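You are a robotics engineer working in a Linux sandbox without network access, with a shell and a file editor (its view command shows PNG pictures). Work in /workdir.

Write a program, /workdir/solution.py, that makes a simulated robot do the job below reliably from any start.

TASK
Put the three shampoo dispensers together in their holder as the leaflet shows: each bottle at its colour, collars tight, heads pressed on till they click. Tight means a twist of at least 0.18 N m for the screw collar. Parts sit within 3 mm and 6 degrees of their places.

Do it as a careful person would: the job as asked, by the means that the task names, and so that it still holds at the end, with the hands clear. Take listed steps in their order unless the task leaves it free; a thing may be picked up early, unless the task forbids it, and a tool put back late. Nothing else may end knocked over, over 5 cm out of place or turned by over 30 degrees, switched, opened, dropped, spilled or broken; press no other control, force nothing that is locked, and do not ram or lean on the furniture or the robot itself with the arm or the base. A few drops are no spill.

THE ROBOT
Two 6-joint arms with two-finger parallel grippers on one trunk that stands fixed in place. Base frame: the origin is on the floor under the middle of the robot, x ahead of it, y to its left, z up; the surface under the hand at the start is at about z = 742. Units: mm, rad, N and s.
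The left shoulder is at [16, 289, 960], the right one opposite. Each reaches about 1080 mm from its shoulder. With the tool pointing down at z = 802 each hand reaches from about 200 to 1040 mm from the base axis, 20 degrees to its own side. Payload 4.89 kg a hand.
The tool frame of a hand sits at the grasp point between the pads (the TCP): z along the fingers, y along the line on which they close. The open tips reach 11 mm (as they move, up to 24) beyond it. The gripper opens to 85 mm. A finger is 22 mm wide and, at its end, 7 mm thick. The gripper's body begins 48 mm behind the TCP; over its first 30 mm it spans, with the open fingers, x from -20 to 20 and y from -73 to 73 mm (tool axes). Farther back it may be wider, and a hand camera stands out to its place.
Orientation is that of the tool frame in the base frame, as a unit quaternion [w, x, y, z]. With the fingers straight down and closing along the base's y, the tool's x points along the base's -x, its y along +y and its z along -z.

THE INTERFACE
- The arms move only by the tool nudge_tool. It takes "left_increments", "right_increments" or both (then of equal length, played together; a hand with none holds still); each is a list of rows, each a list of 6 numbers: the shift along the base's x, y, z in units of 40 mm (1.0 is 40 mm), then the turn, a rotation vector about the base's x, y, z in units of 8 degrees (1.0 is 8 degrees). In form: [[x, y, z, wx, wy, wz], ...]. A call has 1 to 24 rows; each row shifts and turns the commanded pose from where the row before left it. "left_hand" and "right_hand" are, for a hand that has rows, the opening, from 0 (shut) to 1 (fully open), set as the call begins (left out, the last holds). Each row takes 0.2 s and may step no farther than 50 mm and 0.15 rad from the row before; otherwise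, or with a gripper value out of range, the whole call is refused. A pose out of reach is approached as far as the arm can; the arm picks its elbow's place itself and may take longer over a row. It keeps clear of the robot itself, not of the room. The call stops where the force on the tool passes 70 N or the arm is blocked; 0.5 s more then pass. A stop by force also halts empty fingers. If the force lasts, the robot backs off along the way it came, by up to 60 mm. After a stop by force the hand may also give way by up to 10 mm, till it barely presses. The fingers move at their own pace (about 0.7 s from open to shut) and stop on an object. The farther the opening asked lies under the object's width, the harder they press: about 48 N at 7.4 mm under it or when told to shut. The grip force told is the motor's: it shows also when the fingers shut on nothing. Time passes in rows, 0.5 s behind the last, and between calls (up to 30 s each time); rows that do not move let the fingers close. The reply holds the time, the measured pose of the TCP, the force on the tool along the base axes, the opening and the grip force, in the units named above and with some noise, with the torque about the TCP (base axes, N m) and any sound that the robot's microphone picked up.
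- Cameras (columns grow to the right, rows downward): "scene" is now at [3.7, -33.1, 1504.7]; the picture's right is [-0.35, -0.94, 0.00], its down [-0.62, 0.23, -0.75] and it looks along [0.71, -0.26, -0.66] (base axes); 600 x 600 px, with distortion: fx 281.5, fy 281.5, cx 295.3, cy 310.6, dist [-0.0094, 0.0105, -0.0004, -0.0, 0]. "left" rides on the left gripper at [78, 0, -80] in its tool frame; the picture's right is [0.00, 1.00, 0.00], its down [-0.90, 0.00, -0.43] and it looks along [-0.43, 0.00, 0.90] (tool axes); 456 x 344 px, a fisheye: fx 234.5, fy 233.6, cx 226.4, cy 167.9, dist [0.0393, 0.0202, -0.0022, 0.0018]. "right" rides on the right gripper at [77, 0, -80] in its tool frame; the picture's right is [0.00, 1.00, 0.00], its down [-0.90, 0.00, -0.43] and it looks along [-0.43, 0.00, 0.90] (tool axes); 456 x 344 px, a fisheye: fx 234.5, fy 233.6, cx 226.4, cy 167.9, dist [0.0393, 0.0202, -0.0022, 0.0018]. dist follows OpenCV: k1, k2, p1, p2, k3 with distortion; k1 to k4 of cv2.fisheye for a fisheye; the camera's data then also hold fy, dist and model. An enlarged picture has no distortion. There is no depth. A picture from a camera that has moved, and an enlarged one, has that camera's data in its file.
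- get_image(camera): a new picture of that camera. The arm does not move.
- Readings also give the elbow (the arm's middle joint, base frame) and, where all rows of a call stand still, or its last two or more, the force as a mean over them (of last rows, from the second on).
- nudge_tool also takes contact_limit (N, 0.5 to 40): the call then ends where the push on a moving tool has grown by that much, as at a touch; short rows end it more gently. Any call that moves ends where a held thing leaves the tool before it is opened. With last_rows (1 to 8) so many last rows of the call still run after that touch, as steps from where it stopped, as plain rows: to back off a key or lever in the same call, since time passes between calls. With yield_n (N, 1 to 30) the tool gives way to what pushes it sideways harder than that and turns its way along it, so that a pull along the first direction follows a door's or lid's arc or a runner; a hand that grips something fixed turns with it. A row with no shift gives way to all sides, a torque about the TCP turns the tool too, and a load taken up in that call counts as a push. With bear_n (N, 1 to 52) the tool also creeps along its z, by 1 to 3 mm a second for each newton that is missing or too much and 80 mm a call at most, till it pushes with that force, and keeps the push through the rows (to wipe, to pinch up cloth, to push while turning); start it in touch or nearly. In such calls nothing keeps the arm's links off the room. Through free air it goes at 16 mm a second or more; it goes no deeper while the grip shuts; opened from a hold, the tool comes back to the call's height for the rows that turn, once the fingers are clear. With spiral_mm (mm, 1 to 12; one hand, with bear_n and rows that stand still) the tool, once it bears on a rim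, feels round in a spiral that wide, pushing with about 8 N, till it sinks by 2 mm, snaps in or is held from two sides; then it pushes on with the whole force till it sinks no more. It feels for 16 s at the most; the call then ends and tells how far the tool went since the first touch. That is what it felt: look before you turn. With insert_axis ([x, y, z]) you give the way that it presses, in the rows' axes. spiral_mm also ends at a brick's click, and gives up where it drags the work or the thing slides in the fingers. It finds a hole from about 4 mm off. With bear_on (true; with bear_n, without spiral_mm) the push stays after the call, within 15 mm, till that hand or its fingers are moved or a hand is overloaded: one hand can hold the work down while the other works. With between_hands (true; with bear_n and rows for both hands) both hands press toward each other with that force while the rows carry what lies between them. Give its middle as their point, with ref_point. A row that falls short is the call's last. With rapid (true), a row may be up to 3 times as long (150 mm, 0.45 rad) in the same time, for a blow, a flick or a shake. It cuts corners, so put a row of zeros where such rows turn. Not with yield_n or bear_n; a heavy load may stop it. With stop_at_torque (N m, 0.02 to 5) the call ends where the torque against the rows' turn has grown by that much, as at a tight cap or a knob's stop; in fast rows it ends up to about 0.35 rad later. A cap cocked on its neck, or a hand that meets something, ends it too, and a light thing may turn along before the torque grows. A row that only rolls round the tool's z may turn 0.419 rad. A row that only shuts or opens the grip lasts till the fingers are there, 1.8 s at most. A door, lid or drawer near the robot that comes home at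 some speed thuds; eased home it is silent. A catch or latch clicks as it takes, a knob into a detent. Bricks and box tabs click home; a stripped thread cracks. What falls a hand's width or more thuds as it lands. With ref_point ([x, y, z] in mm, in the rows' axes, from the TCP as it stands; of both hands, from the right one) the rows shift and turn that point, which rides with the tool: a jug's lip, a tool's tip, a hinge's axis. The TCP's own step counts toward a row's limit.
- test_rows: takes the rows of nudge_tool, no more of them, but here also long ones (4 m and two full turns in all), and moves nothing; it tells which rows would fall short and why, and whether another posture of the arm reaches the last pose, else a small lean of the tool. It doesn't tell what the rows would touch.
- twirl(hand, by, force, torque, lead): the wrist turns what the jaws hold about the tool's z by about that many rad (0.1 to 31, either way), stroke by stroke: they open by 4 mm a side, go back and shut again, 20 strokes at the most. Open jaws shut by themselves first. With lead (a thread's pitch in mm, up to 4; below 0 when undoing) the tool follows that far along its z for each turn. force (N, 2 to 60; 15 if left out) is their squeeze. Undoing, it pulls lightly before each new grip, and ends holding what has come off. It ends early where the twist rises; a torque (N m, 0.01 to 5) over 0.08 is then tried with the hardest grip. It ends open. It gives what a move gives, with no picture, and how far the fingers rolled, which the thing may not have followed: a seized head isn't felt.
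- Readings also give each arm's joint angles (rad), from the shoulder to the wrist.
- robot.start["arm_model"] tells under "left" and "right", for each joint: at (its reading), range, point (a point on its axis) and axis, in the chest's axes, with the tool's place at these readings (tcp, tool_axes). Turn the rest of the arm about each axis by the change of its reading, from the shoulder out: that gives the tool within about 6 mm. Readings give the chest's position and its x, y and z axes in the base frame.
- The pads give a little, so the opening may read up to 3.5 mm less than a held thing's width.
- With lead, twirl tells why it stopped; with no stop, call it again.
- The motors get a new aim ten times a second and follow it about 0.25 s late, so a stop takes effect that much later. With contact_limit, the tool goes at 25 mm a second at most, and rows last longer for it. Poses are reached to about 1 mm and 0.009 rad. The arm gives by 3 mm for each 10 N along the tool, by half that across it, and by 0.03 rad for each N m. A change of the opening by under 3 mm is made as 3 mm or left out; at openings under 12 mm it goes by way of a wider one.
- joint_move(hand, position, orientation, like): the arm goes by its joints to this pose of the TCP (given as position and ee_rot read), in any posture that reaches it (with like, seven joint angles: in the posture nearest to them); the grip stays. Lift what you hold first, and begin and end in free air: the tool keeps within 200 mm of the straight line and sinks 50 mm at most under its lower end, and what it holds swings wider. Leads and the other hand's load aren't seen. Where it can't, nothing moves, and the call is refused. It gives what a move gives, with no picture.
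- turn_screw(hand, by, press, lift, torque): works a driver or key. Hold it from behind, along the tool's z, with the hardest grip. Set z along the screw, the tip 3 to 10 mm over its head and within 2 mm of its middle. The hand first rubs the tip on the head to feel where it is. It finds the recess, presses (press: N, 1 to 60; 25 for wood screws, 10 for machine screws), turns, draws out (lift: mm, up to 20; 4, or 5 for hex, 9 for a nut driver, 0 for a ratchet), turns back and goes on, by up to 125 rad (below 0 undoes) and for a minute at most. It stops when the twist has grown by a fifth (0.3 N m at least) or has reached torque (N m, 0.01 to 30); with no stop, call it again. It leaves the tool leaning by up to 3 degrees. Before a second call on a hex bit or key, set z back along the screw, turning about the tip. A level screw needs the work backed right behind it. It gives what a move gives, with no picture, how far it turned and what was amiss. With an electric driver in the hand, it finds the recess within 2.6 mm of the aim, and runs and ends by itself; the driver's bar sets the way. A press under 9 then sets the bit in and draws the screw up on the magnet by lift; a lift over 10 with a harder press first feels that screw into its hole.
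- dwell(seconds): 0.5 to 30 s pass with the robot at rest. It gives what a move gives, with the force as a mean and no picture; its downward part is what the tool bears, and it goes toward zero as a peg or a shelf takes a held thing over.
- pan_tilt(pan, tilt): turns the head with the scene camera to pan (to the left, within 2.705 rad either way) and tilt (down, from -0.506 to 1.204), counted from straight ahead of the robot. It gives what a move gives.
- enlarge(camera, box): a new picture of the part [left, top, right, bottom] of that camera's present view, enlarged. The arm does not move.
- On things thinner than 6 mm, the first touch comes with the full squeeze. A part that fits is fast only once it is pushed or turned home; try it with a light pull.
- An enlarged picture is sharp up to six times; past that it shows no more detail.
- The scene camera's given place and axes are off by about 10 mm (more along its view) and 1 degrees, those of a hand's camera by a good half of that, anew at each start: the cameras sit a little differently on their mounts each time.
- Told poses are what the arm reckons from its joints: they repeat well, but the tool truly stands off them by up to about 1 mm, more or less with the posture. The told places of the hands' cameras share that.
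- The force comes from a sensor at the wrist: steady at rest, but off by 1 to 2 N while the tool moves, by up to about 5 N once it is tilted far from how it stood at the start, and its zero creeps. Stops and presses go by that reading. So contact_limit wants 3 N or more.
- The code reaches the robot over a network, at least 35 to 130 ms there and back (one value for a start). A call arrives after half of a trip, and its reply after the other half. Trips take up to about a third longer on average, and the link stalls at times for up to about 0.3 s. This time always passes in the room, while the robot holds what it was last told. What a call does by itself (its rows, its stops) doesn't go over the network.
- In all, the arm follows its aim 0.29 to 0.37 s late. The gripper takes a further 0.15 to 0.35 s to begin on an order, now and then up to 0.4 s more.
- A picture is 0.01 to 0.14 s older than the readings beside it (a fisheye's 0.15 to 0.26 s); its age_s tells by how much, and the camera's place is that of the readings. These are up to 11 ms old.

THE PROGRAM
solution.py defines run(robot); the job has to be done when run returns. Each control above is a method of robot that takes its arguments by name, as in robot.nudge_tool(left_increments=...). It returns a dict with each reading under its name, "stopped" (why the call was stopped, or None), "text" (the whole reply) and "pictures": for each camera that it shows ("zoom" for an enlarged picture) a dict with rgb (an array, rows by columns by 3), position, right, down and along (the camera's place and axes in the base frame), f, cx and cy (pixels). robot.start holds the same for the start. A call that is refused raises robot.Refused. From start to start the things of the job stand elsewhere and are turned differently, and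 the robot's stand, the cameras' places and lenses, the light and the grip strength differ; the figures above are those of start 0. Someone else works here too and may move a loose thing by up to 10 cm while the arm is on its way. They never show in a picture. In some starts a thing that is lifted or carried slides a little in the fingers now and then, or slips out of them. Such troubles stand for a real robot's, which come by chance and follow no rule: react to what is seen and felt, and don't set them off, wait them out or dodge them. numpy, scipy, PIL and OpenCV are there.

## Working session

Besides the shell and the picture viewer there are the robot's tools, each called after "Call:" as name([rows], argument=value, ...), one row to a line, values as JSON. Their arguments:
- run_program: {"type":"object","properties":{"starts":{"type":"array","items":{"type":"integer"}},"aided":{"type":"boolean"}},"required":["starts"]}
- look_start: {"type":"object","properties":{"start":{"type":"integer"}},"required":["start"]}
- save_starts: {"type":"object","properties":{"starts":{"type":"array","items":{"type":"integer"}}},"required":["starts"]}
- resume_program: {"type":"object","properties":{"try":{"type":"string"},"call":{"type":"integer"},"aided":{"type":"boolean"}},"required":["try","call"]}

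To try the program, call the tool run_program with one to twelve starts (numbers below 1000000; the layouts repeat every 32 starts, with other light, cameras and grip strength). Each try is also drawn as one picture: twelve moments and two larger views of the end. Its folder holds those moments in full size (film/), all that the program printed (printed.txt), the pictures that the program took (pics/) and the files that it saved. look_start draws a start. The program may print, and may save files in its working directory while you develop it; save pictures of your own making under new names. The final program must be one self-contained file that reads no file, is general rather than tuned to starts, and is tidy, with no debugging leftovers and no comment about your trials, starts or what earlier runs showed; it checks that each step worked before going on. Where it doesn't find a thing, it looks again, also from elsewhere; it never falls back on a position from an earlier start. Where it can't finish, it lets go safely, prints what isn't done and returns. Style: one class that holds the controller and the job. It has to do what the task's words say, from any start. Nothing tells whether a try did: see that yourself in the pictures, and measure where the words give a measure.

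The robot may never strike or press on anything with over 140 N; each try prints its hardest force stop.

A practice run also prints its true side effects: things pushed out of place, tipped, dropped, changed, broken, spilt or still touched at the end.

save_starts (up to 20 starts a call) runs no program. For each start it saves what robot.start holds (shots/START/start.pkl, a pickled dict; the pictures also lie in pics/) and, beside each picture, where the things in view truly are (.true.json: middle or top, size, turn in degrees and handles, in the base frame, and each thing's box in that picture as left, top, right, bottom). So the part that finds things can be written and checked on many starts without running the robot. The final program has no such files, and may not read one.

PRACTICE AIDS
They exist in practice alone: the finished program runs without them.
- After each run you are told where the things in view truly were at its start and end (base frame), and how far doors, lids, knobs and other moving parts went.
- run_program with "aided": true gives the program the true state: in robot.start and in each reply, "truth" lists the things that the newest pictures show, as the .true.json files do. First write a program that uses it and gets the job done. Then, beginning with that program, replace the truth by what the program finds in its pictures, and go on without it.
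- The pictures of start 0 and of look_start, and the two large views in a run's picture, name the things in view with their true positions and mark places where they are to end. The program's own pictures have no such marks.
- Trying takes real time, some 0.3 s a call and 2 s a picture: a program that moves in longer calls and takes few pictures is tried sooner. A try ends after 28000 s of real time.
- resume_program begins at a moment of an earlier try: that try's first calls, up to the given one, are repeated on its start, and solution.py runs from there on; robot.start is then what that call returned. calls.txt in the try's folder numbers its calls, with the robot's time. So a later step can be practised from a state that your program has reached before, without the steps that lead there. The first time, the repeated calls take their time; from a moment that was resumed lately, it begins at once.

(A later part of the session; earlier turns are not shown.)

```bash
cd /workdir && cat src/a_head.py src/b_shapes.py src/c_arm.py
```

```text
"""Puts three shampoo dispensers together in their holder: bottles, pumps, collars, heads.

Every thing is modelled as a few convex pieces. Their edges are searched for and fitted in the
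pictures, and the same pieces tell what hides what and where the arms must not go.
Lengths are in mm, angles in degrees unless noted, and poses are 4 x 4 matrices in the base frame.
"""
from itertools import islice, permutations, product
from types import SimpleNamespace as Record

import cv2
import numpy as np
from numpy.linalg import inv, norm
from scipy.optimize import least_squares
from scipy.spatial import ConvexHull
from scipy.spatial.transform import Rotation


def pose(shift=(0, 0, 0), turn=(0, 0, 0)):
    """The pose with this position and this rotation vector."""
    matrix = np.eye(4)
    matrix[:3, :3] = cv2.Rodrigues(np.radians(turn))[0]
    matrix[:3, 3] = shift
    return matrix


def raised(height):
    return pose((0, 0, height))


def spun(angle):
    return pose(turn=(0, 0, angle))


def attitude(heading, lean):
    """A tool that points down, leant about its closing line; with lean above 0 its camera is underneath."""
    return spun(heading) @ pose(turn=(0, 180 - lean, 0))


def turn_between(start, end):
    """The rotation vector that takes one pose to another."""
    return Rotation.from_matrix(end[..., :3, :3] @ start[..., :3, :3].swapaxes(-1, -2)).as_rotvec(degrees=True)


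def placed(frame, points):
    """Points given in a frame (or in a stack of frames), as seen from outside it."""
    return np.atleast_2d(points) @ frame[..., :3, :3].swapaxes(-1, -2) + frame[..., None, :3, 3]


def unit(vectors):
    return vectors / (norm(vectors, axis=-1, keepdims=True) + 1e-9)


def grid(half, step):
    """Level offsets that cover a square, the nearest first."""
    line = np.arange(-np.ceil(half / step - 0.5), half / step + 0.5) * step
    points = np.stack(np.meshgrid(line, line, 0.0), -1).reshape(-1, 3)
    return points[np.argsort(norm(points, axis=1), kind="stable")]


def loft(*sections):
    """Corners of a solid through sections (z, radius) or (z, corner radius, half x, half y)."""
    angles = np.radians(np.arange(3.75, 360, 7.5))
    circle = np.c_[np.cos(angles), np.sin(angles)]
    rings = [(circle * r + np.sign(circle) * (np.array(half or r) - r), z) for z, r, *half in sections]
    return np.unique(np.vstack([np.insert(ring, 2, z, axis=1) for ring, z in rings]), axis=0)


def block(xs, ys, zs):
    return np.array(list(product(xs, ys, zs)), float)


def ring(radius, z, facing=1):
    """A circle drawn on a face that looks up or down."""
    angles = np.radians(np.arange(0, 360, 7.5))
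    return np.c_[radius * np.cos(angles), radius * np.sin(angles), 0 * angles + z], (0, 0, facing)


def patch(frame, half_x, half_y):
    """A rectangle drawn in the xy plane of a frame."""
    return placed(frame, block((-half_x, half_x), (-half_y, half_y), [0])[[0, 1, 3, 2]]), frame[:3, 2]


def model(pieces, marks=(), step=3, crisp=True, shown=0.6, **facts):
    """A shape: the planes of its pieces, fewer planes that bound them, and points along its edges.

    marks are outlines drawn on its faces; without crisp, they are the only edges to be trusted.
    """
    sides = [attitude(a, lean)[:3, 2] for a in range(0, 360, 45) for lean in (0, 45, 90, 135, 180)]
    planes, bounds, edges = [], [], []
    for corners in pieces:
        hull = ConvexHull(corners)
        planes.append(np.unique(hull.equations.round(4), axis=0))
        ways = np.unique(np.vstack([sides, planes[-1][:0 if len(planes[-1]) > 8 else 8, :3]]).round(4), axis=0)
        bounds.append(np.c_[ways, -(corners @ ways.T).max(0)])
        for face, (triangle, beside) in enumerate(zip(hull.simplices, hull.neighbors)):
            for k, other in enumerate(beside):
                normals = hull.equations[[face, other], :3]
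                if crisp and other > face and normals[0] @ normals[1] < 0.9999:
                    edges.append((*corners[np.delete(triangle, k)], *normals))
    for line, normal in marks:
        edges += [(a, b, normal, normal) for a, b in zip(line, np.roll(line, 1, axis=0))]
    samples = []
    for a, b, first, second in edges:
        count = int(np.ceil(norm(b - a) / step))
        samples += [(a + (b - a) * (i + 0.5) / count, (b - a) / count, first, second) for i in range(count)]
    samples, corners = np.array(samples), np.vstack(pieces)
    skin = samples[np.unique((samples[:, 0] / 15).round(), axis=0, return_index=True)[1], 0]
    middle = np.array([0, 0, corners[:, 2].max() / 2])
    return Record(planes=planes, bounds=bounds, samples=samples, corners=corners, skin=skin, middle=middle,
                  radius=norm(corners - middle, axis=1).max(), step=step, shown=shown, **facts)


HANDS = {"left": 1, "right": -1}
HUES = {"pink": 332, "blue": 212, "yellow": 49}
POCKETS = {"pink": -82, "blue": 0, "yellow": 82}
HEADINGS = np.arange(0, 360, 15)
LEANS = np.array([-55, -45, -35, -25, -12, 0, 12, 25, 35, 45, 55, 65])
UPRIGHT = (0, 0, 0)

# spots: points that show a colour (None: the thing's own); shown: the share of them that has to be seen.
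# rests: the ways it can lie, upright first, as (x, y, z turns; the turn about the vertical after which it looks the same).
# bands: where it may be gripped, as (lowest and highest free level, width, headings or None for all).
# seat: its height over the thing below when set on; depth: how far it dips over or into that thing.
# play: about how far off its seat it may stand (three shifts, three turns).
BOTTLE = model(
    [loft((0, 8.3, 24.2, 24.2), (3, 8.3, 24.9, 24.9), (96.6, 8.3, 24.9, 24.9), (100.5, 8.3, 23.8, 23.8),
          (102.5, 8.2, 22.5, 22.5), (107.1, 13.6)), loft((107.1, 13.6), (123.2, 13.6), (124, 12.7))],
    [ring(9.6, 124), ring(8.05, 122.5)]
    + [patch(spun(a) @ pose((0, -25.1, 67.4), (90, 0, 0)), 15.1, 22.05) for a in range(0, 360, 90)],
    step=4, name="bottle", spots=[((x, y, 98), None) for x in (-14, 14) for y in (-14, 14)],
    rests=[(UPRIGHT, 90), ((0, 90, 0), 360)], bands=[(80, 44, 50, (0, 90, 180, 270)), (109, 128, 27, None)],
    seat=10, depth=30, play=(1, 1, 0.5, 0, 0, 3))
PUMP = model(
    [loft((0, 3.55), (78, 3.55)), loft((78, 3.55), (86, 7.5), (112, 7.5)), loft((112, 13), (114, 13)),
     loft((114, 6), (142.8, 6), (144, 4.8))],
    name="pump", spots=[((0, 0, z), None) for z in (95, 130)],
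    rests=[(UPRIGHT, 0), ((0, 85, 0), 360)], bands=[(120, 142, 12, None)],
    seat=12, depth=112, play=(1, 1, 0.5, 0, 0, 0))
COLLAR = model(
    [loft((0, 18.17), (17, 18.17), (18, 17.2))], [ring(6.85, 18), ring(14.5, 0, -1)],
    name="collar", spots=[((0, 0, 9), None)],
    rests=[(UPRIGHT, 0), ((0, 90, 0), 360), ((0, 180, 0), 0)], bands=[(3, 15, 36, None)],
    seat=108, depth=36, play=(1, 1, 4, 0, 0, 0))
HEAD = model(
    [loft((0, 12.5), (20, 12.55), (22, 10.55)),
     loft(*[(17.05 + side * z, r, 15.4 + r, 2.95 + r) for z, r in ((3.4, 0.4), (3, 1.1), (2.3, 1.5)) for side in (-1, 1)])
     + (17, 0, 0)],
    name="head", spots=[((0, 0, 14), None), ((26, 0, 17), None)],
    rests=[(UPRIGHT, 360), ((90, 14, 0), 360), ((-90, 14, 0), 360), ((180, 0, 0), 360)],
    bands=[(4, 18, 25, (345, 0, 15, 165, 180, 195))], seat=131, depth=13, play=(1, 1, 4, 4, 4, 3))
ORDER = BOTTLE, PUMP, COLLAR, HEAD
HOLDER = model(
    [block((-125, 125), (-45, 45), (0, 40))],
    [patch(pose((x, y, 40.3)), 27, 5) for x in POCKETS.values() for y in (-36, 36)],
    step=4, crisp=False, shown=0.45, name="holder", rests=[(UPRIGHT, 360)],
    spots=[((x, y, 40), colour) for colour, x in POCKETS.items() for y in (-36, 36)])
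LEAFLET = model(
    [np.r_[block((-210, 210), (-96, -93), [3]), block((-210, 210), (55, 58), [265])], block((-210, 210), (-96, 96), (0, 3))]
    + [np.r_[block((x, x + 3), (-93, 85), [3]), block((x, x + 3), [23], [204])] for x in (-128, 125)],
    step=10, name="leaflet", spots=[], rests=[(UPRIGHT, 360)])
TRAY = model(
    [loft((0, 10, 130, 160), (14, 10, 130, 160))], step=10, name="tray", rests=[(UPRIGHT, 180)],
    spots=[(way * (130 + out, 160 + out, 0), shade) for way in grid(1, 1)[1:] for out, shade in ((-22, "dark"), (22, "light"))])
RIM = model([block((-130, 130), (side * 155, side * 160), (0, 14)) for side in (-1, 1)]
            + [block((side * 125, side * 130), (-160, 160), (0, 14)) for side in (-1, 1)], step=100)
SOCKET = model([loft((0, 8.5), (55, 8.5))])
FINGER = model([block((-11.5, 11.5), (-0.5, 8), (-38, 1)),
                np.r_[block((-12, 12), (0, 14), [-20]), block((-20, 20), (-12, 30), [-62])]])
# The wall at the end of the bench, with its drawers and switches, as it stands to the leaflet.
WALL = model([block((-900, -585), (-900, 900), (0, 1200)), block((-900, -450), (185, 900), (250, 680)),
              block((-900, -500), (-220, 120), (520, 800))], step=500)


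class Assembler:
    """The controller and the job. A step that fails raises RuntimeError and is tried anew."""

    ARM_BASE = np.array([60, 420, 960.2])
    PARKED = np.array([(0, 0.1, 0.45, 0, 0, 0)])
    MATCH = 0.52            # share of a model's edges that a picture has to bear out
    STAND_OFF = 60          # from where a hand looks at what it is about to grip
    LIFT = 72               # how far a part is lifted straight up
    HOVER = 14              # gap under a part before it is lowered
    THREAD_PITCH = 3
    COLLAR_HOME = 111       # a tight collar's foot over its bottle's
    TIGHT = 0.18            # N m
    PRESS_LIMIT = 55        # N

    def __init__(self, robot):
        self.robot = robot
        self.reading = dict(robot.start)
        self.lens = robot.start["pictures"]
        self.mount = {hand: inv(self.tool(hand)) @ self.camera_pose(self.lens[hand]) for hand in HANDS}
        self.mount_error = {camera: np.eye(4) for camera in self.lens}
        self.table = 742.0
        self.holder, self.leaflet = self.new(HOLDER), self.new(LEAFLET)
        self.trays = [self.new(TRAY) for _ in range(2)]
        self.parts = [self.new(BOTTLE, colour) for colour in HUES]
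        self.parts += [self.new(*kind) for kind in ((PUMP, "white"), (COLLAR, "black"), (HEAD, "white")) for _ in HUES]
        self.fixtures = []
        self.held = None
        self.active, self.way_out = None, None
        self.clicks = 0
        self.setbacks = 0
        self.chance = np.random.default_rng(0)

    # ---------------------------------------------------------------- what is known of the things

    @staticmethod
    def new(shape, colour=None, at=None):
        """A thing. stack: the colour of the dispenser it is set into; fast: it needs no more work there."""
        return Record(shape=shape, colour=colour, pose=at, stack=None, fast=False, fallen=False, last_seen=None,
                      view=None)

    def known(self, but=()):
        things = [self.holder, self.leaflet, *self.parts, *self.fixtures]
        return [thing for thing in things if thing.pose is not None and not any(thing is other for other in but)]

    def stacked(self, colour=None):
        """The parts set into one dispenser, or into any, from the bottom up."""
        return [part for part in self.parts if part.stack and colour in (None, part.stack)]

    @staticmethod
    def middle(thing):
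        return placed(thing.pose, thing.shape.middle)[0]

    @staticmethod
    def carry(things, to):
        """Moves things as one body, so that the first comes to a pose."""
        for thing in things[1:]:
            thing.pose = to @ inv(things[0].pose) @ thing.pose
        things[0].pose = to

    @staticmethod
    def level(frame, position=None):
        """A pose stood exactly upright, where it is or at another position."""
        return pose(frame[:3, 3] if position is None else position, (0, 0, np.degrees(np.arctan2(frame[1, 0], frame[0, 0]))))

    @staticmethod
    def rests(shape):
        """The poses in which a shape lies with its middle over the origin, each with its period."""
        found = []
        for (x, y, z), period in shape.rests:
            turned = spun(z) @ pose(turn=(0, y, 0)) @ pose(turn=(x, 0, 0)) @ pose(-shape.middle)
            found.append((raised(-placed(turned, shape.corners)[:, 2].min()) @ turned, period))
        return found

    def ground(self, point):
        """The point of the table or tray under a point."""
        on_tray = any((abs(placed(inv(tray.pose), point)[0, :2]) < (130, 160)).all()
                      for tray in self.trays if tray.pose is not None)
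        return np.r_[point[:2], self.table + 4 * on_tray]

    @staticmethod
    def distance(points, things, within=110):
        """About how far each point is from the nearest of the things."""
        gaps = np.full(len(points), float(within))
        for thing in things:
            local = placed(inv(thing.pose), points)
            near = ((local > thing.shape.corners.min(0) - within) & (local < thing.shape.corners.max(0) + within)).all(1)
            for planes in thing.shape.bounds:
                gaps[near] = np.minimum(gaps[near], (local[near] @ planes[:, :3].T + planes[:, 3]).max(1))
        return gaps

    # ---------------------------------------------------------------- the arms' geometry

    @staticmethod
    def tip(opening):
        """How far the finger tips reach beyond the TCP."""
        return np.sqrt(57.15 ** 2 - (opening / 2 - 5) ** 2) - 32.5

    def joints(self, hand, tools):
        """Swing, shoulder, elbow, pitch, tilt and roll (rad, as of a left arm) for tool poses; out of reach, stretched."""
        mirror = np.diag([1, HANDS[hand], 1, 1])
        x, y, z, tcp = np.moveaxis((mirror @ tools.reshape(-1, 4, 4) @ mirror)[:, :3], -1, 0)
        wrist = tcp - 242 * z - self.ARM_BASE
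        with np.errstate(invalid="ignore"):
            swing = np.arctan2(wrist[:, 1], wrist[:, 0]) + np.arcsin(134 / norm(wrist[:, :2], axis=1))
            out = np.c_[np.cos(swing), np.sin(swing), 0 * swing]
            side = np.cross((0, 0, 1), out)
            link = unit(np.cross(z, side))
            far, high = ((wrist - 100 * link) * out).sum(1), (wrist - 100 * link)[:, 2]
            elbow = np.arccos(np.minimum((far ** 2 + high ** 2 - 425 ** 2 - 392 ** 2) / (2 * 425 * 392), 1))
        shoulder = np.arctan2(far, high) - np.arctan2(392 * np.sin(elbow), 425 + 392 * np.cos(elbow))
        return np.c_[swing, shoulder, elbow, np.arctan2(link[:, 2], (link * out).sum(1)),
                     np.arcsin((z * side).sum(1)), np.arctan2(-(link * y).sum(1), -(link * x).sum(1))]

    def posture(self, hand, joints):
        """The tool poses at these joint angles, and the centres and radii of balls that cover the arm."""
        cos, sin = np.cos(joints.T)[..., None], np.sin(joints.T)[..., None]
        up, bend = np.array([0, 0, 1]), joints[:, 1:2] + joints[:, 2:3]
        out = np.hstack([cos[0], sin[0], 0 * cos[0]])
        side = np.cross(up, out)
        elbow = self.ARM_BASE + 425 * (out * sin[1] + up * cos[1])
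        forearm = 392 * (out * np.sin(bend) + up * np.cos(bend))
        link = out * cos[3] + up * sin[3]
        z = (out * sin[3] - up * cos[3]) * cos[4] + side * sin[4]
        x = -link * cos[5] - np.cross(link, z) * sin[5]
        wrist = elbow + forearm - 134 * side + 100 * link
        tools = np.tile(np.eye(4), (len(joints), 1, 1))
        tools[:, :3] = np.stack([x, np.cross(z, x), z, wrist + 242 * z], -1)
        centres = [elbow + forearm * k / 8 - 10 * side for k in range(9)]
        centres += [elbow - 140 * side, elbow + forearm - 70 * side, wrist - 100 * link, wrist]
        mirror = np.diag([1, HANDS[hand], 1, 1])
        return mirror @ tools @ mirror, np.stack(centres, 1) @ mirror[:3, :3], np.r_[62, [54] * 7, 60, 75, 60, 64, 64]

    def fingers(self, tool, opening):
        return [self.new(FINGER, at=tool @ spun(a) @ pose((0, opening / 2, self.tip(opening)))) for a in (0, 180)]

    def gripper(self, opening):
        """Balls (x, y, z, radius) that cover the gripper and its camera, in the tool frame."""
        tip, pad = self.tip(opening), opening / 2
        finger = [(x, pad + 4, tip - z, 5) for x in (-7, 7) for z in (4, 12)]
        finger += [(0, pad + 6, tip - 24, 13), (0, pad + 10, tip - 42, 17), (0, pad / 2 + 28, tip - 62, 24)]
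        body = [(0, 0, -85, 46), (0, 0, -130, 60), (0, 0, -180, 54), (48, 0, -98, 22), (83, 0, -91, 36)]
        return np.vstack([finger, np.multiply(finger, (1, -1, 1, 1)), body])

    def crowding(self, hand, joints, opening, but=(), laden=False):
        """How near the arm comes to things at each set of joint angles; infinite where it would touch."""
        balls = self.gripper(opening)
        if self.held:
            but = (*but, self.held.part)
        if laden:
            balls = np.vstack([balls, np.insert(placed(self.held.grip, self.held.part.shape.skin), 3, 9, axis=1)])
        tools, arm, radii = self.posture(hand, joints)
        centres, radii = np.hstack([arm, placed(tools, balls[:, :3])]), np.r_[radii, balls[:, 3]]
        gaps = self.distance(centres.reshape(-1, 3), self.known(but)).reshape(centres.shape[:2])
        other = next(name for name in HANDS if name != hand)
        resting = placed(self.tool(other), [(0, 0, -40), (0, 0, -140), (0, 0, -240), (90, 0, -100), (100, 0, -240)])
        floor = self.table + (280 if self.leaflet.pose is None else 0)
        gaps = np.min([gaps, centres[..., 2] - floor, norm(centres[:, :, None] - resting, axis=3).min(2) - 85], 0) - radii
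        return np.where(gaps > 0, 0.3 * np.exp(-abs(gaps) / (3 + radii / 6)), np.inf).sum(1)

    def strain(self, hand, tools, opening, but=(), laden=False):
        """How near each tool pose comes to things and to the arm's limits; infinite where it can't be taken."""
        joints = self.joints(hand, tools)
        usable = ((joints > (-1.6, -1.2, 0.22, -0.95, -1.1, -2.95)) & (joints < (1.6, 1.9, 2.3, 1.25, 1.1, 2.95))).all(1)
        costs = np.where(usable, 3 * np.maximum(0.55 - joints[:, 2], 0) + 3 * np.maximum(abs(joints[:, 5]) - 2.7, 0), np.inf)
        costs[usable] += self.crowding(hand, joints[usable], opening, but, laden)
        return costs

    def effort(self, hand, tools):
        """A small cost for changing hands and for turning the tool far."""
        return 0.3 * (hand != self.active) + norm(turn_between(self.tool(hand), tools), axis=1) / 250

    def varied(self, costs):
        """Costs with some chance added after setbacks, so that a step is not tried the same way again."""
        return costs + self.chance.random(costs.shape) * self.setbacks / 2

    # ---------------------------------------------------------------- moving

    def call(self, control, **arguments):
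        try:
            reply = getattr(self.robot, control)(**arguments)
        except self.robot.Refused as refusal:
            raise RuntimeError(f"{control} was refused: {refusal}") from refusal
        self.reading.update(reply)
        self.clicks += "snap" in str(reply.get("heard"))
        if self.held:
            self.held.part.pose = self.tool(self.held.hand) @ self.held.grip
        return reply

    def tool(self, hand):
        turn = Rotation.from_quat(np.roll(self.reading[hand + "_ee_rot"], -1))
        return pose(self.reading[hand + "_position"], turn.as_rotvec(degrees=True))

    def opening(self, hand):
        return self.reading[hand + "_gripper_width"]

    def carries(self, hand):
        return bool(self.held) and self.held.hand == hand

    def play(self, hand, path, opening=None, still=0, **options):
        """Moves a hand by the steps between the poses of a path; returns the last reply."""
        path = np.array([*path, *[path[-1]] * still])
        rows = np.c_[np.diff(path[:, :3, 3], axis=0) / 40, turn_between(path[:-1], path[1:]) / 8].round(6).tolist()
        if opening is not None and not self.carries(hand):
            options[hand + "_hand"] = float(np.clip(opening / 85, 0, 1))
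        for first in range(0, len(rows), 24):
            reply = self.call("nudge_tool", **{hand + "_increments": rows[first:first + 24]}, **options)
            self.check_hold()
            if reply["stopped"]:
                break
        return reply

    def line(self, hand, goal, step=25, start=None, **options):
        """Moves a hand straight to a pose, or by as much as that lies from the given start."""
        start = self.tool(hand) if start is None else start
        shift, turn = (goal - start)[:3, 3], turn_between(start, goal)
        shares = np.linspace(0, 1, int(max(norm(shift) / step, norm(turn) / 6)) + 2)
        about = pose(-start[:3, 3]) @ start
        return self.play(hand, [pose(start[:3, 3] + shift * k, turn * k) @ about for k in shares], **options)

    def shift(self, hand, by, **options):
        return self.line(hand, pose(by), start=np.eye(4), **options)

    def settle(self, hand, goal, **options):
        """Moves a hand straight through free air to a pose, and shifts it till its tips or its load's foot are there."""
        point, tolerance = (self.held.grip, 0.7) if self.held else (raised(20), 1.2)
        stopped = self.line(hand, goal, still=1, **options)["stopped"]
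        for _ in range(3):
            miss = ((goal - self.tool(hand)) @ point)[:3, 3]
            if stopped or norm(miss) > 5:
                raise RuntimeError(f"the {hand} hand did not get to its place")
            if norm(miss * (1, 1, 0.5)) < tolerance:
                break
            stopped = self.shift(hand, miss, still=1)["stopped"]

    def grip(self, hand, opening):
        return self.play(hand, [np.eye(4)], opening, still=1)

    def route(self, hand, goal, opening):
        """A free way to a tool pose, led by the joints; the arm lifts at either end and swings aside as far as it must."""
        ends = self.joints(hand, np.array([self.tool(hand), goal]))
        best, least, (swing, shoulder) = None, np.inf, np.eye(6)[:2]
        heights = (0, 0.05, 0.12, 0.2, 0.32, 0.5)
        for *lifts, aside in sorted(product(heights, heights, (0, -0.12, -0.25, 0.15)), key=lambda way: norm(way, 1)):
            detour = 3 * (sum(lifts) + abs(aside))
            if detour > least:
                break
            first, last = ends - np.outer(lifts, shoulder)
            stops = [ends[0], first, (first + last) / 2 + aside * swing, last, ends[1]]
            legs = [np.linspace(a, b, int(np.ceil(norm((b - a) * (80, 70, 40, 25, 25, 18)))), False)
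                    for a, b in zip(stops, stops[1:])]
            path = np.vstack([*legs, ends[1]])
            costs = self.crowding(hand, path, opening, laden=self.carries(hand))
            leaving = min(np.isfinite(costs).argmax(), len(legs[0]) + 1)
            cost = detour + costs[leaving:].sum() / 8
            if cost < least:
                best, least = path, cost
        if best is None:
            raise RuntimeError(f"there is no free way for the {hand} hand")
        return self.posture(hand, best)[0]

    def travel(self, hand, goal, opening=None):
        """Takes a hand round whatever is in the way to a pose, after parking the other one."""
        self.withdraw()
        if self.active != hand:
            self.park()
        self.active = hand
        path = self.route(hand, goal, max(self.opening(hand), opening or 0))
        rows = [path[0]]
        for here, ahead in zip(path, path[1:]):
            if norm((ahead - rows[-1])[:3, 3]) > 44 or norm(turn_between(rows[-1], ahead)) > 8.3:
                rows.append(here)
        if self.play(hand, [*rows, goal], opening, still=2)["stopped"] or norm((goal - self.tool(hand))[:3, 3]) > 10:
            raise RuntimeError(f"the {hand} hand was held up on its way")

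    def withdraw(self):
        """Backs the working hand out of where it has reached in: upward with a part, else along its opened fingers."""
        opening, self.way_out = self.way_out, None
        if opening is None:
            return
        if self.held:
            self.shift(self.active, (0, 0, max(self.held.clear - self.held.part.pose[2, 3], 0)), step=12)
        else:
            self.grip(self.active, opening)
            self.shift(self.active, -self.STAND_OFF * self.tool(self.active)[:3, 2], step=15, still=2)

    def park(self):
        """Lifts the working hand high over the bench, out of the head's view and of the other hand's way."""
        if self.active:
            self.travel(self.active, self.posture(self.active, self.PARKED)[0][0])
        self.active = None

    def raise_hands(self):
        for self.active in HANDS:
            self.shift(self.active, (0, 0, max(self.table + 360 - self.tool(self.active)[2, 3], 0)), step=40)
            self.park()
```

```bash
cd /workdir && cat src/d_vision.py src/e_find.py; cat dev.py; cat lg
```

```text
    # ---------------------------------------------------------------- reading pictures

    @staticmethod
    def camera_pose(picture):
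        axes = Rotation.from_matrix(np.c_[picture["right"], picture["down"], picture["along"]])
        return pose(picture["position"], axes.as_rotvec(degrees=True))

    def look(self, camera, point, radius):
        """An enlarged picture of what lies within a radius of a point."""
        lens = self.lens[camera]
        centre, size = np.array([lens["cx"], lens["cy"]]), np.array(lens["rgb"].shape[1::-1])
        if camera == "scene":
            x, y, z = local = point - lens["position"]
            self.call("pan_tilt", pan=float(np.arctan2(y, x)), tilt=float(min(np.arctan2(-z, np.hypot(x, y)), 1.2)))
            self.call("dwell", seconds=0.5)
            half = lens["f"] * radius / norm(local)
        else:
            local = placed(inv(self.tool(camera) @ self.mount[camera] @ self.mount_error[camera]), point)[0]
            centre = centre + lens["f"] * np.arccos(unit(local)[2]) * unit(local[:2])
            half = lens["f"] * np.arctan(radius / norm(local))
        half = int(np.clip(half, 36, size.min() / 2 - 1))
        centre = np.clip(centre, half, size - 1 - half).astype(int)
        reply = self.call("enlarge", camera=camera, box=np.r_[centre - half, centre + half].tolist())
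        return self.make_view(camera, reply["pictures"]["zoom"], point)

    def make_view(self, camera, picture, aim):
        """A picture with its camera, its colours, its field of edge directions and the fingers that stand in it."""
        rgb = cv2.GaussianBlur(np.asarray(picture["rgb"], np.float32), (0, 0), 0.9)
        dx, dy = (cv2.Scharr(rgb, cv2.CV_32F, k, 1 - k, scale=1 / 32) for k in (1, 0))
        field = np.dstack([(dx * dx - dy * dy).sum(2), (2 * dx * dy).sum(2), (dx * dx + dy * dy).sum(2)])
        fingers = self.fingers(self.tool(camera), self.opening(camera)) if camera in HANDS else []
        return Record(camera=camera, told=self.camera_pose(picture), f=picture["f"], size=np.array(rgb.shape[1::-1]),
                      centre=np.array([picture["cx"], picture["cy"]]), aim=aim, fingers=fingers, field=field,
                      hsv=cv2.cvtColor(cv2.blur(rgb, (3, 3)), cv2.COLOR_RGB2HSV),
                      grain=12 * np.percentile(field[..., 2], 20) + 0.5)

    def eye(self, view):
        return view.told @ self.mount_error[view.camera]

    def project(self, view, points):
        eye = self.eye(view).astype(np.float32)
        local = (points.astype(np.float32) - eye[:3, 3]) @ eye[:3, :3]
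        return local[..., :2] / np.maximum(local[..., 2:], 1) * np.float32(view.f) + view.centre.astype(np.float32)

    def sample(self, view, image, points):
        """The values of an image where a table of points appears."""
        return cv2.remap(image, self.project(view, points), None, cv2.INTER_LINEAR)

    @staticmethod
    def in_sight(points, eye, things, margin=1):
        """Which points can be seen from the eye past these things, each taken larger by the margin."""
        free = np.ones(len(points), bool)
        for thing in things:
            local = placed(inv(thing.pose), np.vstack([points, eye]))
            starts, rays = local[:-1], local[-1] - local[:-1]
            near = norm(np.cross(starts - thing.shape.middle, unit(rays)), axis=1) < thing.shape.radius
            for planes in thing.shape.planes if near.any() else ():
                slope = rays[near] @ planes[:, :3].T + 1e-9
                cut = -(starts[near] @ planes[:, :3].T + planes[:, 3] - margin) / slope
                enter, leave = np.where(slope < 0, cut, 0).max(1), np.where(slope > 0, cut, 1).min(1)
                free[near] &= np.maximum(enter, 0) >= leave
        return free

    def outline(self, thing, eye):
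        """Points and pieces of line along the edges that a thing turns to the eye."""
        points, lines, first, second = (thing.shape.samples @ thing.pose[:3, :3].T).swapaxes(0, 1)
        points = points + thing.pose[:3, 3]
        front, back = (((eye - points) * normal).sum(1) > 0 for normal in (first, second))
        bend = (first * second).sum(1)
        drawn = bend > 0.9999
        keep = (front != back) | front & (drawn | (bend < 0.85))
        keep[keep] = self.in_sight((points + 2 * first * drawn[:, None])[keep], eye, [thing], -0.3)
        return points[keep], lines[keep]

    def seen_edges(self, things, view):
        """The edges of things in a view: points, the way across each, their lengths, and the share in sight."""
        eye = self.eye(view)[:3, 3]
        outlines = [self.outline(thing, eye) for thing in things]
        points, lines = (np.vstack(part) for part in zip(*outlines))
        across = np.cross(lines, unit(points - eye))
        pixels = self.project(view, points)
        seen = ((pixels > 3) & (pixels < view.size - 4)).all(1)
        seen &= self.in_sight(points, eye, self.known(things) + view.fingers)
        if len(things) > 1:
            seen &= self.in_sight(points, eye, things, -0.3)
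        length = norm(across, axis=1)
        return points[seen], unit(across[seen]), length[seen], length[seen].sum() / length[:len(outlines[0][0])].sum()

    def edge_weights(self, view, points, across):
        """What to multiply the edge field by to get the strength of edges that run as these do."""
        along = np.cross(across, unit(points - self.eye(view)[:3, 3]))
        x, y = unit(self.project(view, points + along) - self.project(view, points)).T
        return np.c_[y * y - x * x, -2 * x * y]

    def match(self, view, points, across, blur):
        """How far across each model edge the picture has an edge, and how sure that is."""
        pixel = norm(points.mean(0) - self.eye(view)[:3, 3]) / view.f
        blur = max(blur, 0.9 * pixel, 0.2)
        offsets = np.arange(-3 * blur, 3.01 * blur, 3 * blur / np.ceil(4 * blur / pixel))
        field = self.sample(view, view.field, points[:, None] + offsets[:, None] * across[:, None])
        power = np.maximum((field[..., :2] * self.edge_weights(view, points, across)[:, None]).sum(2), 0)
        before, at, after = power[:, :-2], power[:, 1:-1], power[:, 2:]
        peak = (at > before) & (at >= after)
        where = offsets[1:-1] + peak * (offsets[1] - offsets[0]) * (after - before) / (4 * at - 2 * before - 2 * after + 1e-6)
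        weight = peak * at ** 2 / (at ** 2 + view.grain ** 2) * np.exp(-0.5 * (where / blur) ** 2)
        return (weight * where).sum(1) / (weight.sum(1) + 1e-9), weight.max(1), blur

    def fit(self, things, views, spread, tries=1, axes=np.eye(4), blur=None):
        """Moves things as one body till their edges lie on those of the views; returns the share that do.

        Where that is too small for a match, the things stay where they were.
        spread: how far off the pose may be (three shifts, three turns), in the base's or the given axes.
        tries: from how many poses within that spread the fit sets out.
        blur: how far from its place an edge is looked for at first.
        """
        frame = pose(self.middle(things[0]) - axes[:3, 3]) @ axes
        starts = [inv(frame) @ thing.pose for thing in things]
        spread = np.maximum(spread, 1e-3)
        blurs = np.r_[np.geomspace(blur or 0.7 * things[0].shape.step, 0.25, 8), 0.2, 0.2]

        def apply(change):
            for thing, start in zip(things, starts):
                thing.pose = frame @ pose(change[:3], change[3:]) @ start

        results = []
        for attempt in range(tries):
            change = self.chance.normal(size=6) * spread * (attempt > 1)
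            for blur in blurs[4 * (attempt == 1):]:
                apply(change)
                normal, gradient, found, total = np.diag(spread ** -2), -change / spread ** 2, 0, 1e-9
                for view in views:
                    points, across, length, share = self.seen_edges(things, view)
                    if len(points) < 12:
                        continue
                    offset, sure, width = self.match(view, points, across, blur)
                    lever = np.radians(np.cross(points - self.middle(things[0]), across))
                    rows = np.c_[across @ frame[:3, :3], lever @ frame[:3, :3]]
                    weighted = rows.T * (60 * sure * length / length.sum() / width ** 2)
                    normal, gradient = normal + weighted @ rows, gradient + weighted @ offset
                    found, total = found + sure @ length, total + length.sum() * max(1, 0.2 / share)
                change = change + np.linalg.solve(normal, gradient)
            results.append((found / total - 0.003 * norm(change / spread) ** 2, change))
        score, change = max(results, key=lambda result: result[0])
        apply(change * (score > self.MATCH))
        return score

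    def colour_share(self, thing, view, shifts=np.zeros((1, 3))):
        """The share of a thing's spots that show its colours, for each shift of the thing."""
        if not thing.shape.spots:
            return np.ones(len(shifts))
        spots, colours = zip(*thing.shape.spots)
        values = self.sample(view, view.hsv, placed(thing.pose, np.array(spots))[:, None] + shifts)
        level, good = values[..., 2].mean(0), []
        for colour, (hue, saturation, value) in zip(colours, values.swapaxes(1, 2)):
            colour = colour or thing.colour
            if colour in HUES:
                good.append((abs((hue - HUES[colour] + 180) % 360 - 180) < 24) & (saturation > 0.2))
            else:
                good.append({"white": (value > 60) & (saturation < 0.35), "black": (value < 150) & (value * saturation < 40),
                             "dark": value < 0.87 * level, "light": value > 1.05 * level}[colour])
        return np.mean(good, axis=0)

    def candidates(self, thing, view, centre, half, rests):
        """Poses round a centre, resting in one of the given ways, whose outlines the view bears out best."""
        shape, eye = thing.shape, self.eye(view)[:3, 3]
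        distance = norm(centre - eye)
        field = cv2.GaussianBlur(view.field, (0, 0), max(0.3 * shape.step * view.f / distance, 0.6))
        field = field[..., :2] / (field[..., 2:] + view.grain)
        tile = 2 * half / (2 * np.ceil(half / (0.35 * distance) - 0.5) + 1)
        shifts, found = grid(tile / 2, shape.step), []
        for corner, (rest, period) in product(centre + grid(half - 1, tile), rests):
            for yaw in np.linspace(0, period, int(np.radians(period) * shape.radius / shape.step / 2.2) + 1, False):
                probe = Record(shape=shape, colour=thing.colour, pose=pose(corner, (0, 0, yaw)) @ rest)
                tried = shifts[self.colour_share(probe, view, shifts) > shape.shown]
                if not len(tried):
                    continue
                points, lines = self.outline(probe, eye)
                across = np.cross(lines, unit(points - eye))
                run = np.cumsum(norm(across, axis=1))
                chosen = np.searchsorted(run, (np.arange(60) + 0.5) / 60 * run[-1])
                weights = self.edge_weights(view, points[chosen], unit(across[chosen]))
                values = self.sample(view, field, np.float32(points[chosen]) + np.float32(tried[:, None]))
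                scores = values.reshape(len(tried), -1) @ weights.ravel() / 60
                found += [(scores[k], tried[k], probe.pose) for k in np.argsort(-scores)[:60] if scores[k] > 0.2]
        best = []
        for score, shift, start in sorted(found, key=lambda entry: -entry[0]):
            trial = pose(shift) @ start
            close = [other for other in best if norm(placed(trial - other, shape.middle)) < 2.5 * shape.step]
            if len(close) < 2 and all(norm((trial - other)[:3, :3]) > 0.6 for other in close):
                best.append(trial)
                yield trial

    # ---------------------------------------------------------------- finding things

    def detect(self, thing, views, half, rough=False):
        """Searches views for a thing, round the points they aim at. rough: heights and camera aren't well known."""
        shape, whole = thing.shape, [thing] + self.stacked() * (thing is self.holder)
        tilt = 8 if thing.fallen else 1 if rough else 0.3
        spread = (20, 20, 20 if rough else 6 if thing.fallen else 1, tilt, tilt, 10)
        rests = self.rests(shape)[:None if thing.fallen else 1]
        rivals = self.trays if shape is TRAY else [] if shape is HOLDER else [self.holder, *self.parts]
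        rivals = [other for other in rivals if other is not thing and other.pose is not None]

        def likely(trial):
            if shape is LEAFLET:
                return trial[:3, 1] @ self.holder.pose[:3, 1] > 0.5
            return self.distance(placed(trial, shape.middle), rivals)[0] > 3

        best, found = self.MATCH, thing.pose
        for view in views:
            centre, eye = self.ground(view.aim), self.eye(view)[:3, 3]
            for trial in islice(filter(likely, self.candidates(thing, view, centre, half, rests)), 8):
                spot = np.r_[placed(trial, shape.middle)[0, :2], centre[2]]
                self.carry(whole, pose((spot - eye) * (self.ground(spot) - spot)[2] / (spot - eye)[2]) @ trial)
                score = self.fit(whole, [view], spread) - max(0.6 - self.seen_edges(whole, view)[3], 0)
                score -= max(shape.shown + 0.1 - self.colour_share(thing, view)[0], 0)
                if score > best and likely(thing.pose):
                    best, found, thing.view = score, thing.pose, view
        self.carry(whole, found)
        return best > self.MATCH

    def vantages(self, hand, point, distance):
        """Tool poses from which the hand's camera has a point in clear view, the camera's poses, and their costs."""
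        tools = np.array([attitude(heading, lean) for heading in HEADINGS for lean in LEANS[LEANS < 40]])
        tools[:, :3, 3] = point - placed(tools @ self.mount[hand], np.array([0, -0.1 * distance, distance]))[:, 0]
        eyes, costs = tools @ self.mount[hand], self.strain(hand, tools, 85, laden=self.carries(hand))
        costs[(tools[:, 2, 3] < self.table + (340 if self.carries(hand) else 205)) | (tools[:, 0, 3] < 400)] = np.inf
        around = point + grid(distance / 8, distance / 8) + (0, 0, 25)
        for k in np.flatnonzero(np.isfinite(costs) & (self.leaflet.pose is not None)):
            costs[k] += 6 * np.mean(~self.in_sight(around, eyes[k, :3, 3], [self.leaflet]))
        return tools, eyes, self.varied(costs)

    def views(self, point, reach, count):
        """Pictures of what lies within reach of a point, taken from above by the hands, each from another side."""
        stations = [(self.tool(hand) @ self.mount[hand])[:3, 3] for hand in HANDS]
        for _ in range(count):
            choices = []
            for hand in HANDS:
                tools, eyes, costs = self.vantages(hand, point, max(1.4 * reach, 460 if self.carries(hand) else 330))
                costs += 3 * (1 + eyes[:, 2, 2]) + self.effort(hand, tools)
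                for station in stations:
                    costs += 2 * np.exp(-norm(eyes[:, :3, 3] - station, axis=1) / 120)
                choices.append((costs.min(), hand, tools[costs.argmin()]))
            cost, hand, tool = min(choices)
            if np.isfinite(cost):
                self.travel(hand, tool, 85)
                stations.append((tool @ self.mount[hand])[:3, 3])
                yield self.look(hand, point, reach)

    def seek(self, thing, centre, half, looks=2, rough=False):
        """Looks with the hands for a thing round a centre."""
        views = self.views(self.ground(centre) + thing.shape.middle, half + thing.shape.radius, looks)
        return any(self.detect(thing, [view], half, rough) for view in views)

    def calibrate(self, hand):
        """Finds how a hand's camera sits on its mount, and the holder, from views of the holder's stripes."""
        centre = placed(self.holder.pose, np.array([0, 0, 40]))[0]
        tools, eyes, costs = (np.concatenate(both) for both in zip(*(self.vantages(hand, centre, d) for d in (250, 330))))
        usable = costs < costs.min() + 0.7 + self.setbacks / 4
        tools, eyes = tools[usable], eyes[usable]
        if len(tools) < 7:
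            raise RuntimeError(f"the {hand} camera cannot be brought to the holder")
        traits, chosen = np.c_[eyes[:, :3, 3] / 150, eyes[:, :3, 0]], [eyes[:, 2, 2].argmin()]
        while len(chosen) < 7:
            chosen.append(norm(traits[:, None] - traits[chosen], axis=2).min(1).argmax())
        sightings, stripes = [], HOLDER.samples[::4, 0]
        for tool in tools[chosen][self.joints(hand, tools[chosen])[:, 5].argsort()]:
            self.travel(hand, tool, 85)
            view = self.look(hand, centre, 160)
            if self.detect(self.holder, [view], 70, rough=True):
                self.fit([self.holder], [view], (5, 5, 5, 3, 3, 3), blur=1)
                sightings.append((view, self.project(view, placed(self.holder.pose, stripes))))
        start = self.level(self.holder.pose)

        def misfit(change):
            self.mount_error[hand] = pose(change[:3], change[3:6])
            self.holder.pose = start @ pose(change[6:9], (0, 0, change[9]))
            errors = [self.project(view, placed(self.holder.pose, stripes)) - seen for view, seen in sightings]
            return np.r_[np.ravel(errors), change[:6] / (4, 4, 8, 0.6, 0.6, 0.6)]

        errors = misfit(least_squares(lambda change: misfit(change - 100), np.full(10, 100.0), loss="soft_l1", diff_step=1e-4).x - 100)
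        if len(sightings) < 5 or np.percentile(abs(errors), 95) > 2.5:
            raise RuntimeError("the views of the holder do not agree")
        self.table = self.holder.pose[2, 3]

    def place_wall(self, gap):
        """Puts the wall where it belongs to the leaflet, but no nearer than the gap to the arms as they are parked."""
        wall = self.new(WALL, at=self.level(self.leaflet.pose))
        for hand in HANDS:
            _, (centres,), radii = self.posture(hand, self.PARKED)
            wall.pose = wall.pose @ pose((min(0, *self.distance(centres, [wall]) - radii - gap), 0, 0))
        self.fixtures = [wall]

    def find_bench(self):
        """Finds about where the holder and the leaflet stand; the leaflet, as the highest thing, with two cameras."""
        ahead = placed(spun(np.degrees(self.robot.start["head pan, tilt"][0])), (830, 0, self.table))[0]
        if not any(self.spot(self.holder, centre, 200) or self.seek(self.holder, centre, 200, 1, rough=True)
                   for centre in ahead + grid(220, 220)[[0, 1, 4, 0, 2, 3]]):
            raise RuntimeError("the holder is not to be seen")
        for centre in placed(self.holder.pose, grid(120, 120) + (0, 260, 0)):
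            if self.spot(self.leaflet, centre, 160):
                self.place_wall(30)
                face, self.leaflet.pose = placed(self.leaflet.pose, (0, -70, 130))[0], None
                if any(self.detect(self.leaflet, [view], 170, rough=True) for view in self.views(face, 370, 2)):
                    return self.place_wall(25)
        raise RuntimeError("the leaflet is not to be seen")

    def find_parts(self):
        """Finds the leaflet again, now with a calibrated camera, the trays in front of it and the parts on them."""
        self.detect(self.leaflet, [self.leaflet.view], 170)
        self.place_wall(5)
        for tray, side in zip(self.trays, (-1, 1)):
            if not any(self.seek(tray, centre, 90) for centre in placed(self.leaflet.pose, grid(130, 130) + (300 * side, -280, 0))):
                raise RuntimeError("a tray is not to be seen")
        self.fixtures += [self.new(RIM, at=tray.pose) for tray in self.trays]
        for part in self.parts:
            if self.detect(part, [tray.view for tray in self.trays], 200) and part.shape is PUMP:
                self.fixtures.append(self.new(SOCKET, at=part.pose))

    def spot(self, thing, centre, half):
        """Looks with the head for a thing round a centre."""
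        view = self.look("scene", self.ground(centre) + thing.shape.middle, half + 0.8 * thing.shape.radius)
        return self.detect(thing, [view], half, rough=True)



# ======== development hooks (not part of the program) ========
import time, pickle, traceback, builtins
np.set_printoptions(precision=1, suppress=True, linewidth=220)
cv2.setNumThreads(1)
def true_thing(t):
    n = t['name']
    sh = {'bottle holder': HOLDER, 'dip pump': PUMP, 'screw collar': COLLAR, 'pump head': HEAD, 'bottle tray': TRAY, 'pump tray': TRAY, 'dispenser leaflet': LEAFLET}.get(n, BOTTLE if n.endswith('pump bottle') else None)
    return sh
class Dev(Assembler):
    def __init__(s, robot):
        super().__init__(robot); s.f = open('log.txt', 'w'); s.n = 0; s.depth = 0; s.t0 = time.time(); s.truth = {}; s.pk = open('views.pkl', 'wb'); s.quiet = 0
    def log(s, *a):
        builtins.print(f'{s.n:4d} {s.reading["time_s"]:5.0f} ' + ' ' * s.depth, *a, file=s.f, flush=True)
    def call(s, control, **k):
        s.n += 1
        r = super().call(control, **k)
        if r.get('truth'): s.truth = r['truth']
        if control == 'nudge_tool':
            h = 'left' if 'left_increments' in k else 'right'; rows = np.array(k[h + '_increments'])
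            extra = [l for l in r['text'].split('\n') if not l.startswith(('left_', 'right_', 'chest', 'head pan', 'time_s')) and 'joints allow' not in l]
            o = ' '.join(f'{a.replace(h, "")}={b * (85 if "hand" in a else 1):.3g}' for a, b in k.items() if 'incr' not in a and a != 'insert_axis')
            s.log('~', h[0], len(rows), rows.sum(0) * np.repeat((40, 8), 3), o, 'p', np.array(r[h + '_position']), 'F', np.array(r.get(h + '_mean force', r[h + '_contact_force'])), 'T', list(map(float, r[h + '_ft_torque'])), 'w', r[h + '_gripper_width'], 'g', r[h + '_grasp_force'], ('!! ' + ' | '.join(extra).split('; the commanded')[0]) if extra else '')
        return r
    def state(s):
        return dict(things=[(t.shape.name if hasattr(t.shape, 'name') else [k for k in ('RIM', 'SOCKET', 'WALL') if globals()[k] is t.shape][0], t.colour, t.pose, t.stack, t.fallen) for t in [s.holder, s.leaflet, *s.trays, *s.parts, *s.fixtures]], err=dict(s.mount_error), fast=[t.fast for t in [s.holder, s.leaflet, *s.trays, *s.parts]], active=s.active, held=s.held and (s.held.hand, [p is s.held.part for p in s.parts].index(True), s.held.grip), table=s.table, reading={k: v for k, v in s.reading.items() if k not in ('pictures', 'truth', 'text')})
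    def make_view(s, camera, picture, aim):
        v = super().make_view(camera, picture, aim); v.n = s.n
        pickle.dump(dict(n=s.n, hand=camera, pic={k: x for k, x in picture.items() if k != 'rgb'}, aim=aim, truth=s.truth, **s.state()), s.pk); s.pk.flush()
        return v
    def err(s, t):
        if t.pose is None: return 'none'
        m = s.middle(t) + (t.pose[:3, 0] * 10.5 if t.shape is HEAD else 0)
        T = [x for x in s.truth if true_thing(x) is t.shape]
        txt = f'{s.middle(t)} yaw {np.degrees(np.arctan2(t.pose[1, 0], t.pose[0, 0])):.1f} tilt {np.degrees(np.arccos(min(1, t.pose[2, 2]))):.1f}'
        if T:
            x = min(T, key=lambda x: norm(m - x['centre'])); txt += f' ERR {m - x["centre"]} true yaw {x["yaw"]} tilt {x["tilt"]}'
        return txt
    def fit(s, things, views, *a, **k):
        m = s.middle(things[0]); P = things[0].pose; r = super().fit(things, views, *a, **k)
        if s.quiet: s.scores.append(f'{r:.2f}'[1:])
        else: s.log('fit', things[0].shape.name, len(things), [v.n for v in views], f'{r:.2f} share {s.seen_edges(things[:1], views[-1])[3]:.2f} moved', s.middle(things[0]) - m, turn_between(P, things[0].pose), s.err(things[0]))
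        return r
    def detect(s, thing, views, *a, **k):
        s.quiet = 1; s.scores = []; r = super().detect(thing, views, *a, **k); s.quiet = 0
        s.log('detect', thing.shape.name, [v.n for v in views], *sorted(s.scores)[::-1][:4], s.err(thing)); return r
def traced(name):
    f = getattr(Assembler, name)
    def g(s, *a, **k):
        s.log('>', name, *[x if isinstance(x, str) else x.shape.name for x in a if isinstance(x, str) or hasattr(getattr(x, 'shape', 0), 'name')], f'[{time.time() - s.t0:.0f}s cpu {time.process_time():.0f}]'); s.depth += 1
        try: return f(s, *a, **k)
        except RuntimeError as e:
            if not hasattr(e, 'told'): s.log('!! TROUBLE', e); e.told = 1; pickle.dump(s.state(), open(f'state{s.n}.pkl', 'wb'))
            raise
        finally:
            s.depth -= 1
            if name == 'calibrate': M = s.mount_error[a[0]]; s.log('mount', M[:3, 3], turn_between(np.eye(4), M) * 10, s.err(s.holder))
    setattr(Dev, name, g)
for _n in 'find_bench find_parts let_go calibrate seek stopover find_holder install pick put tighten press recover hunt inspect'.split():
    if hasattr(Assembler, _n): traced(_n)
def run(robot):
    d = Dev(robot)
    try: d.run()
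    except Exception: d.log('!! CRASH', traceback.format_exc()); builtins.print('CRASH')
    finally: d.log('END', f'[{time.time() - d.t0:.0f}s cpu {time.process_time():.0f}]')
#!/bin/bash
# lg run start from to [grep -v pattern]
awk -v a=$3 -v b=$4 '$1+0>=a && $1+0<=b' runs/$(printf %03d $1)_start$2/log.txt | grep -v "${5:-^$}" | sed 's/  */ /g; s/\[ /[/g; s/\. / /g; s/\.\]/]/g; s/ \]/]/g' | cut -c1-${W:-230}
```

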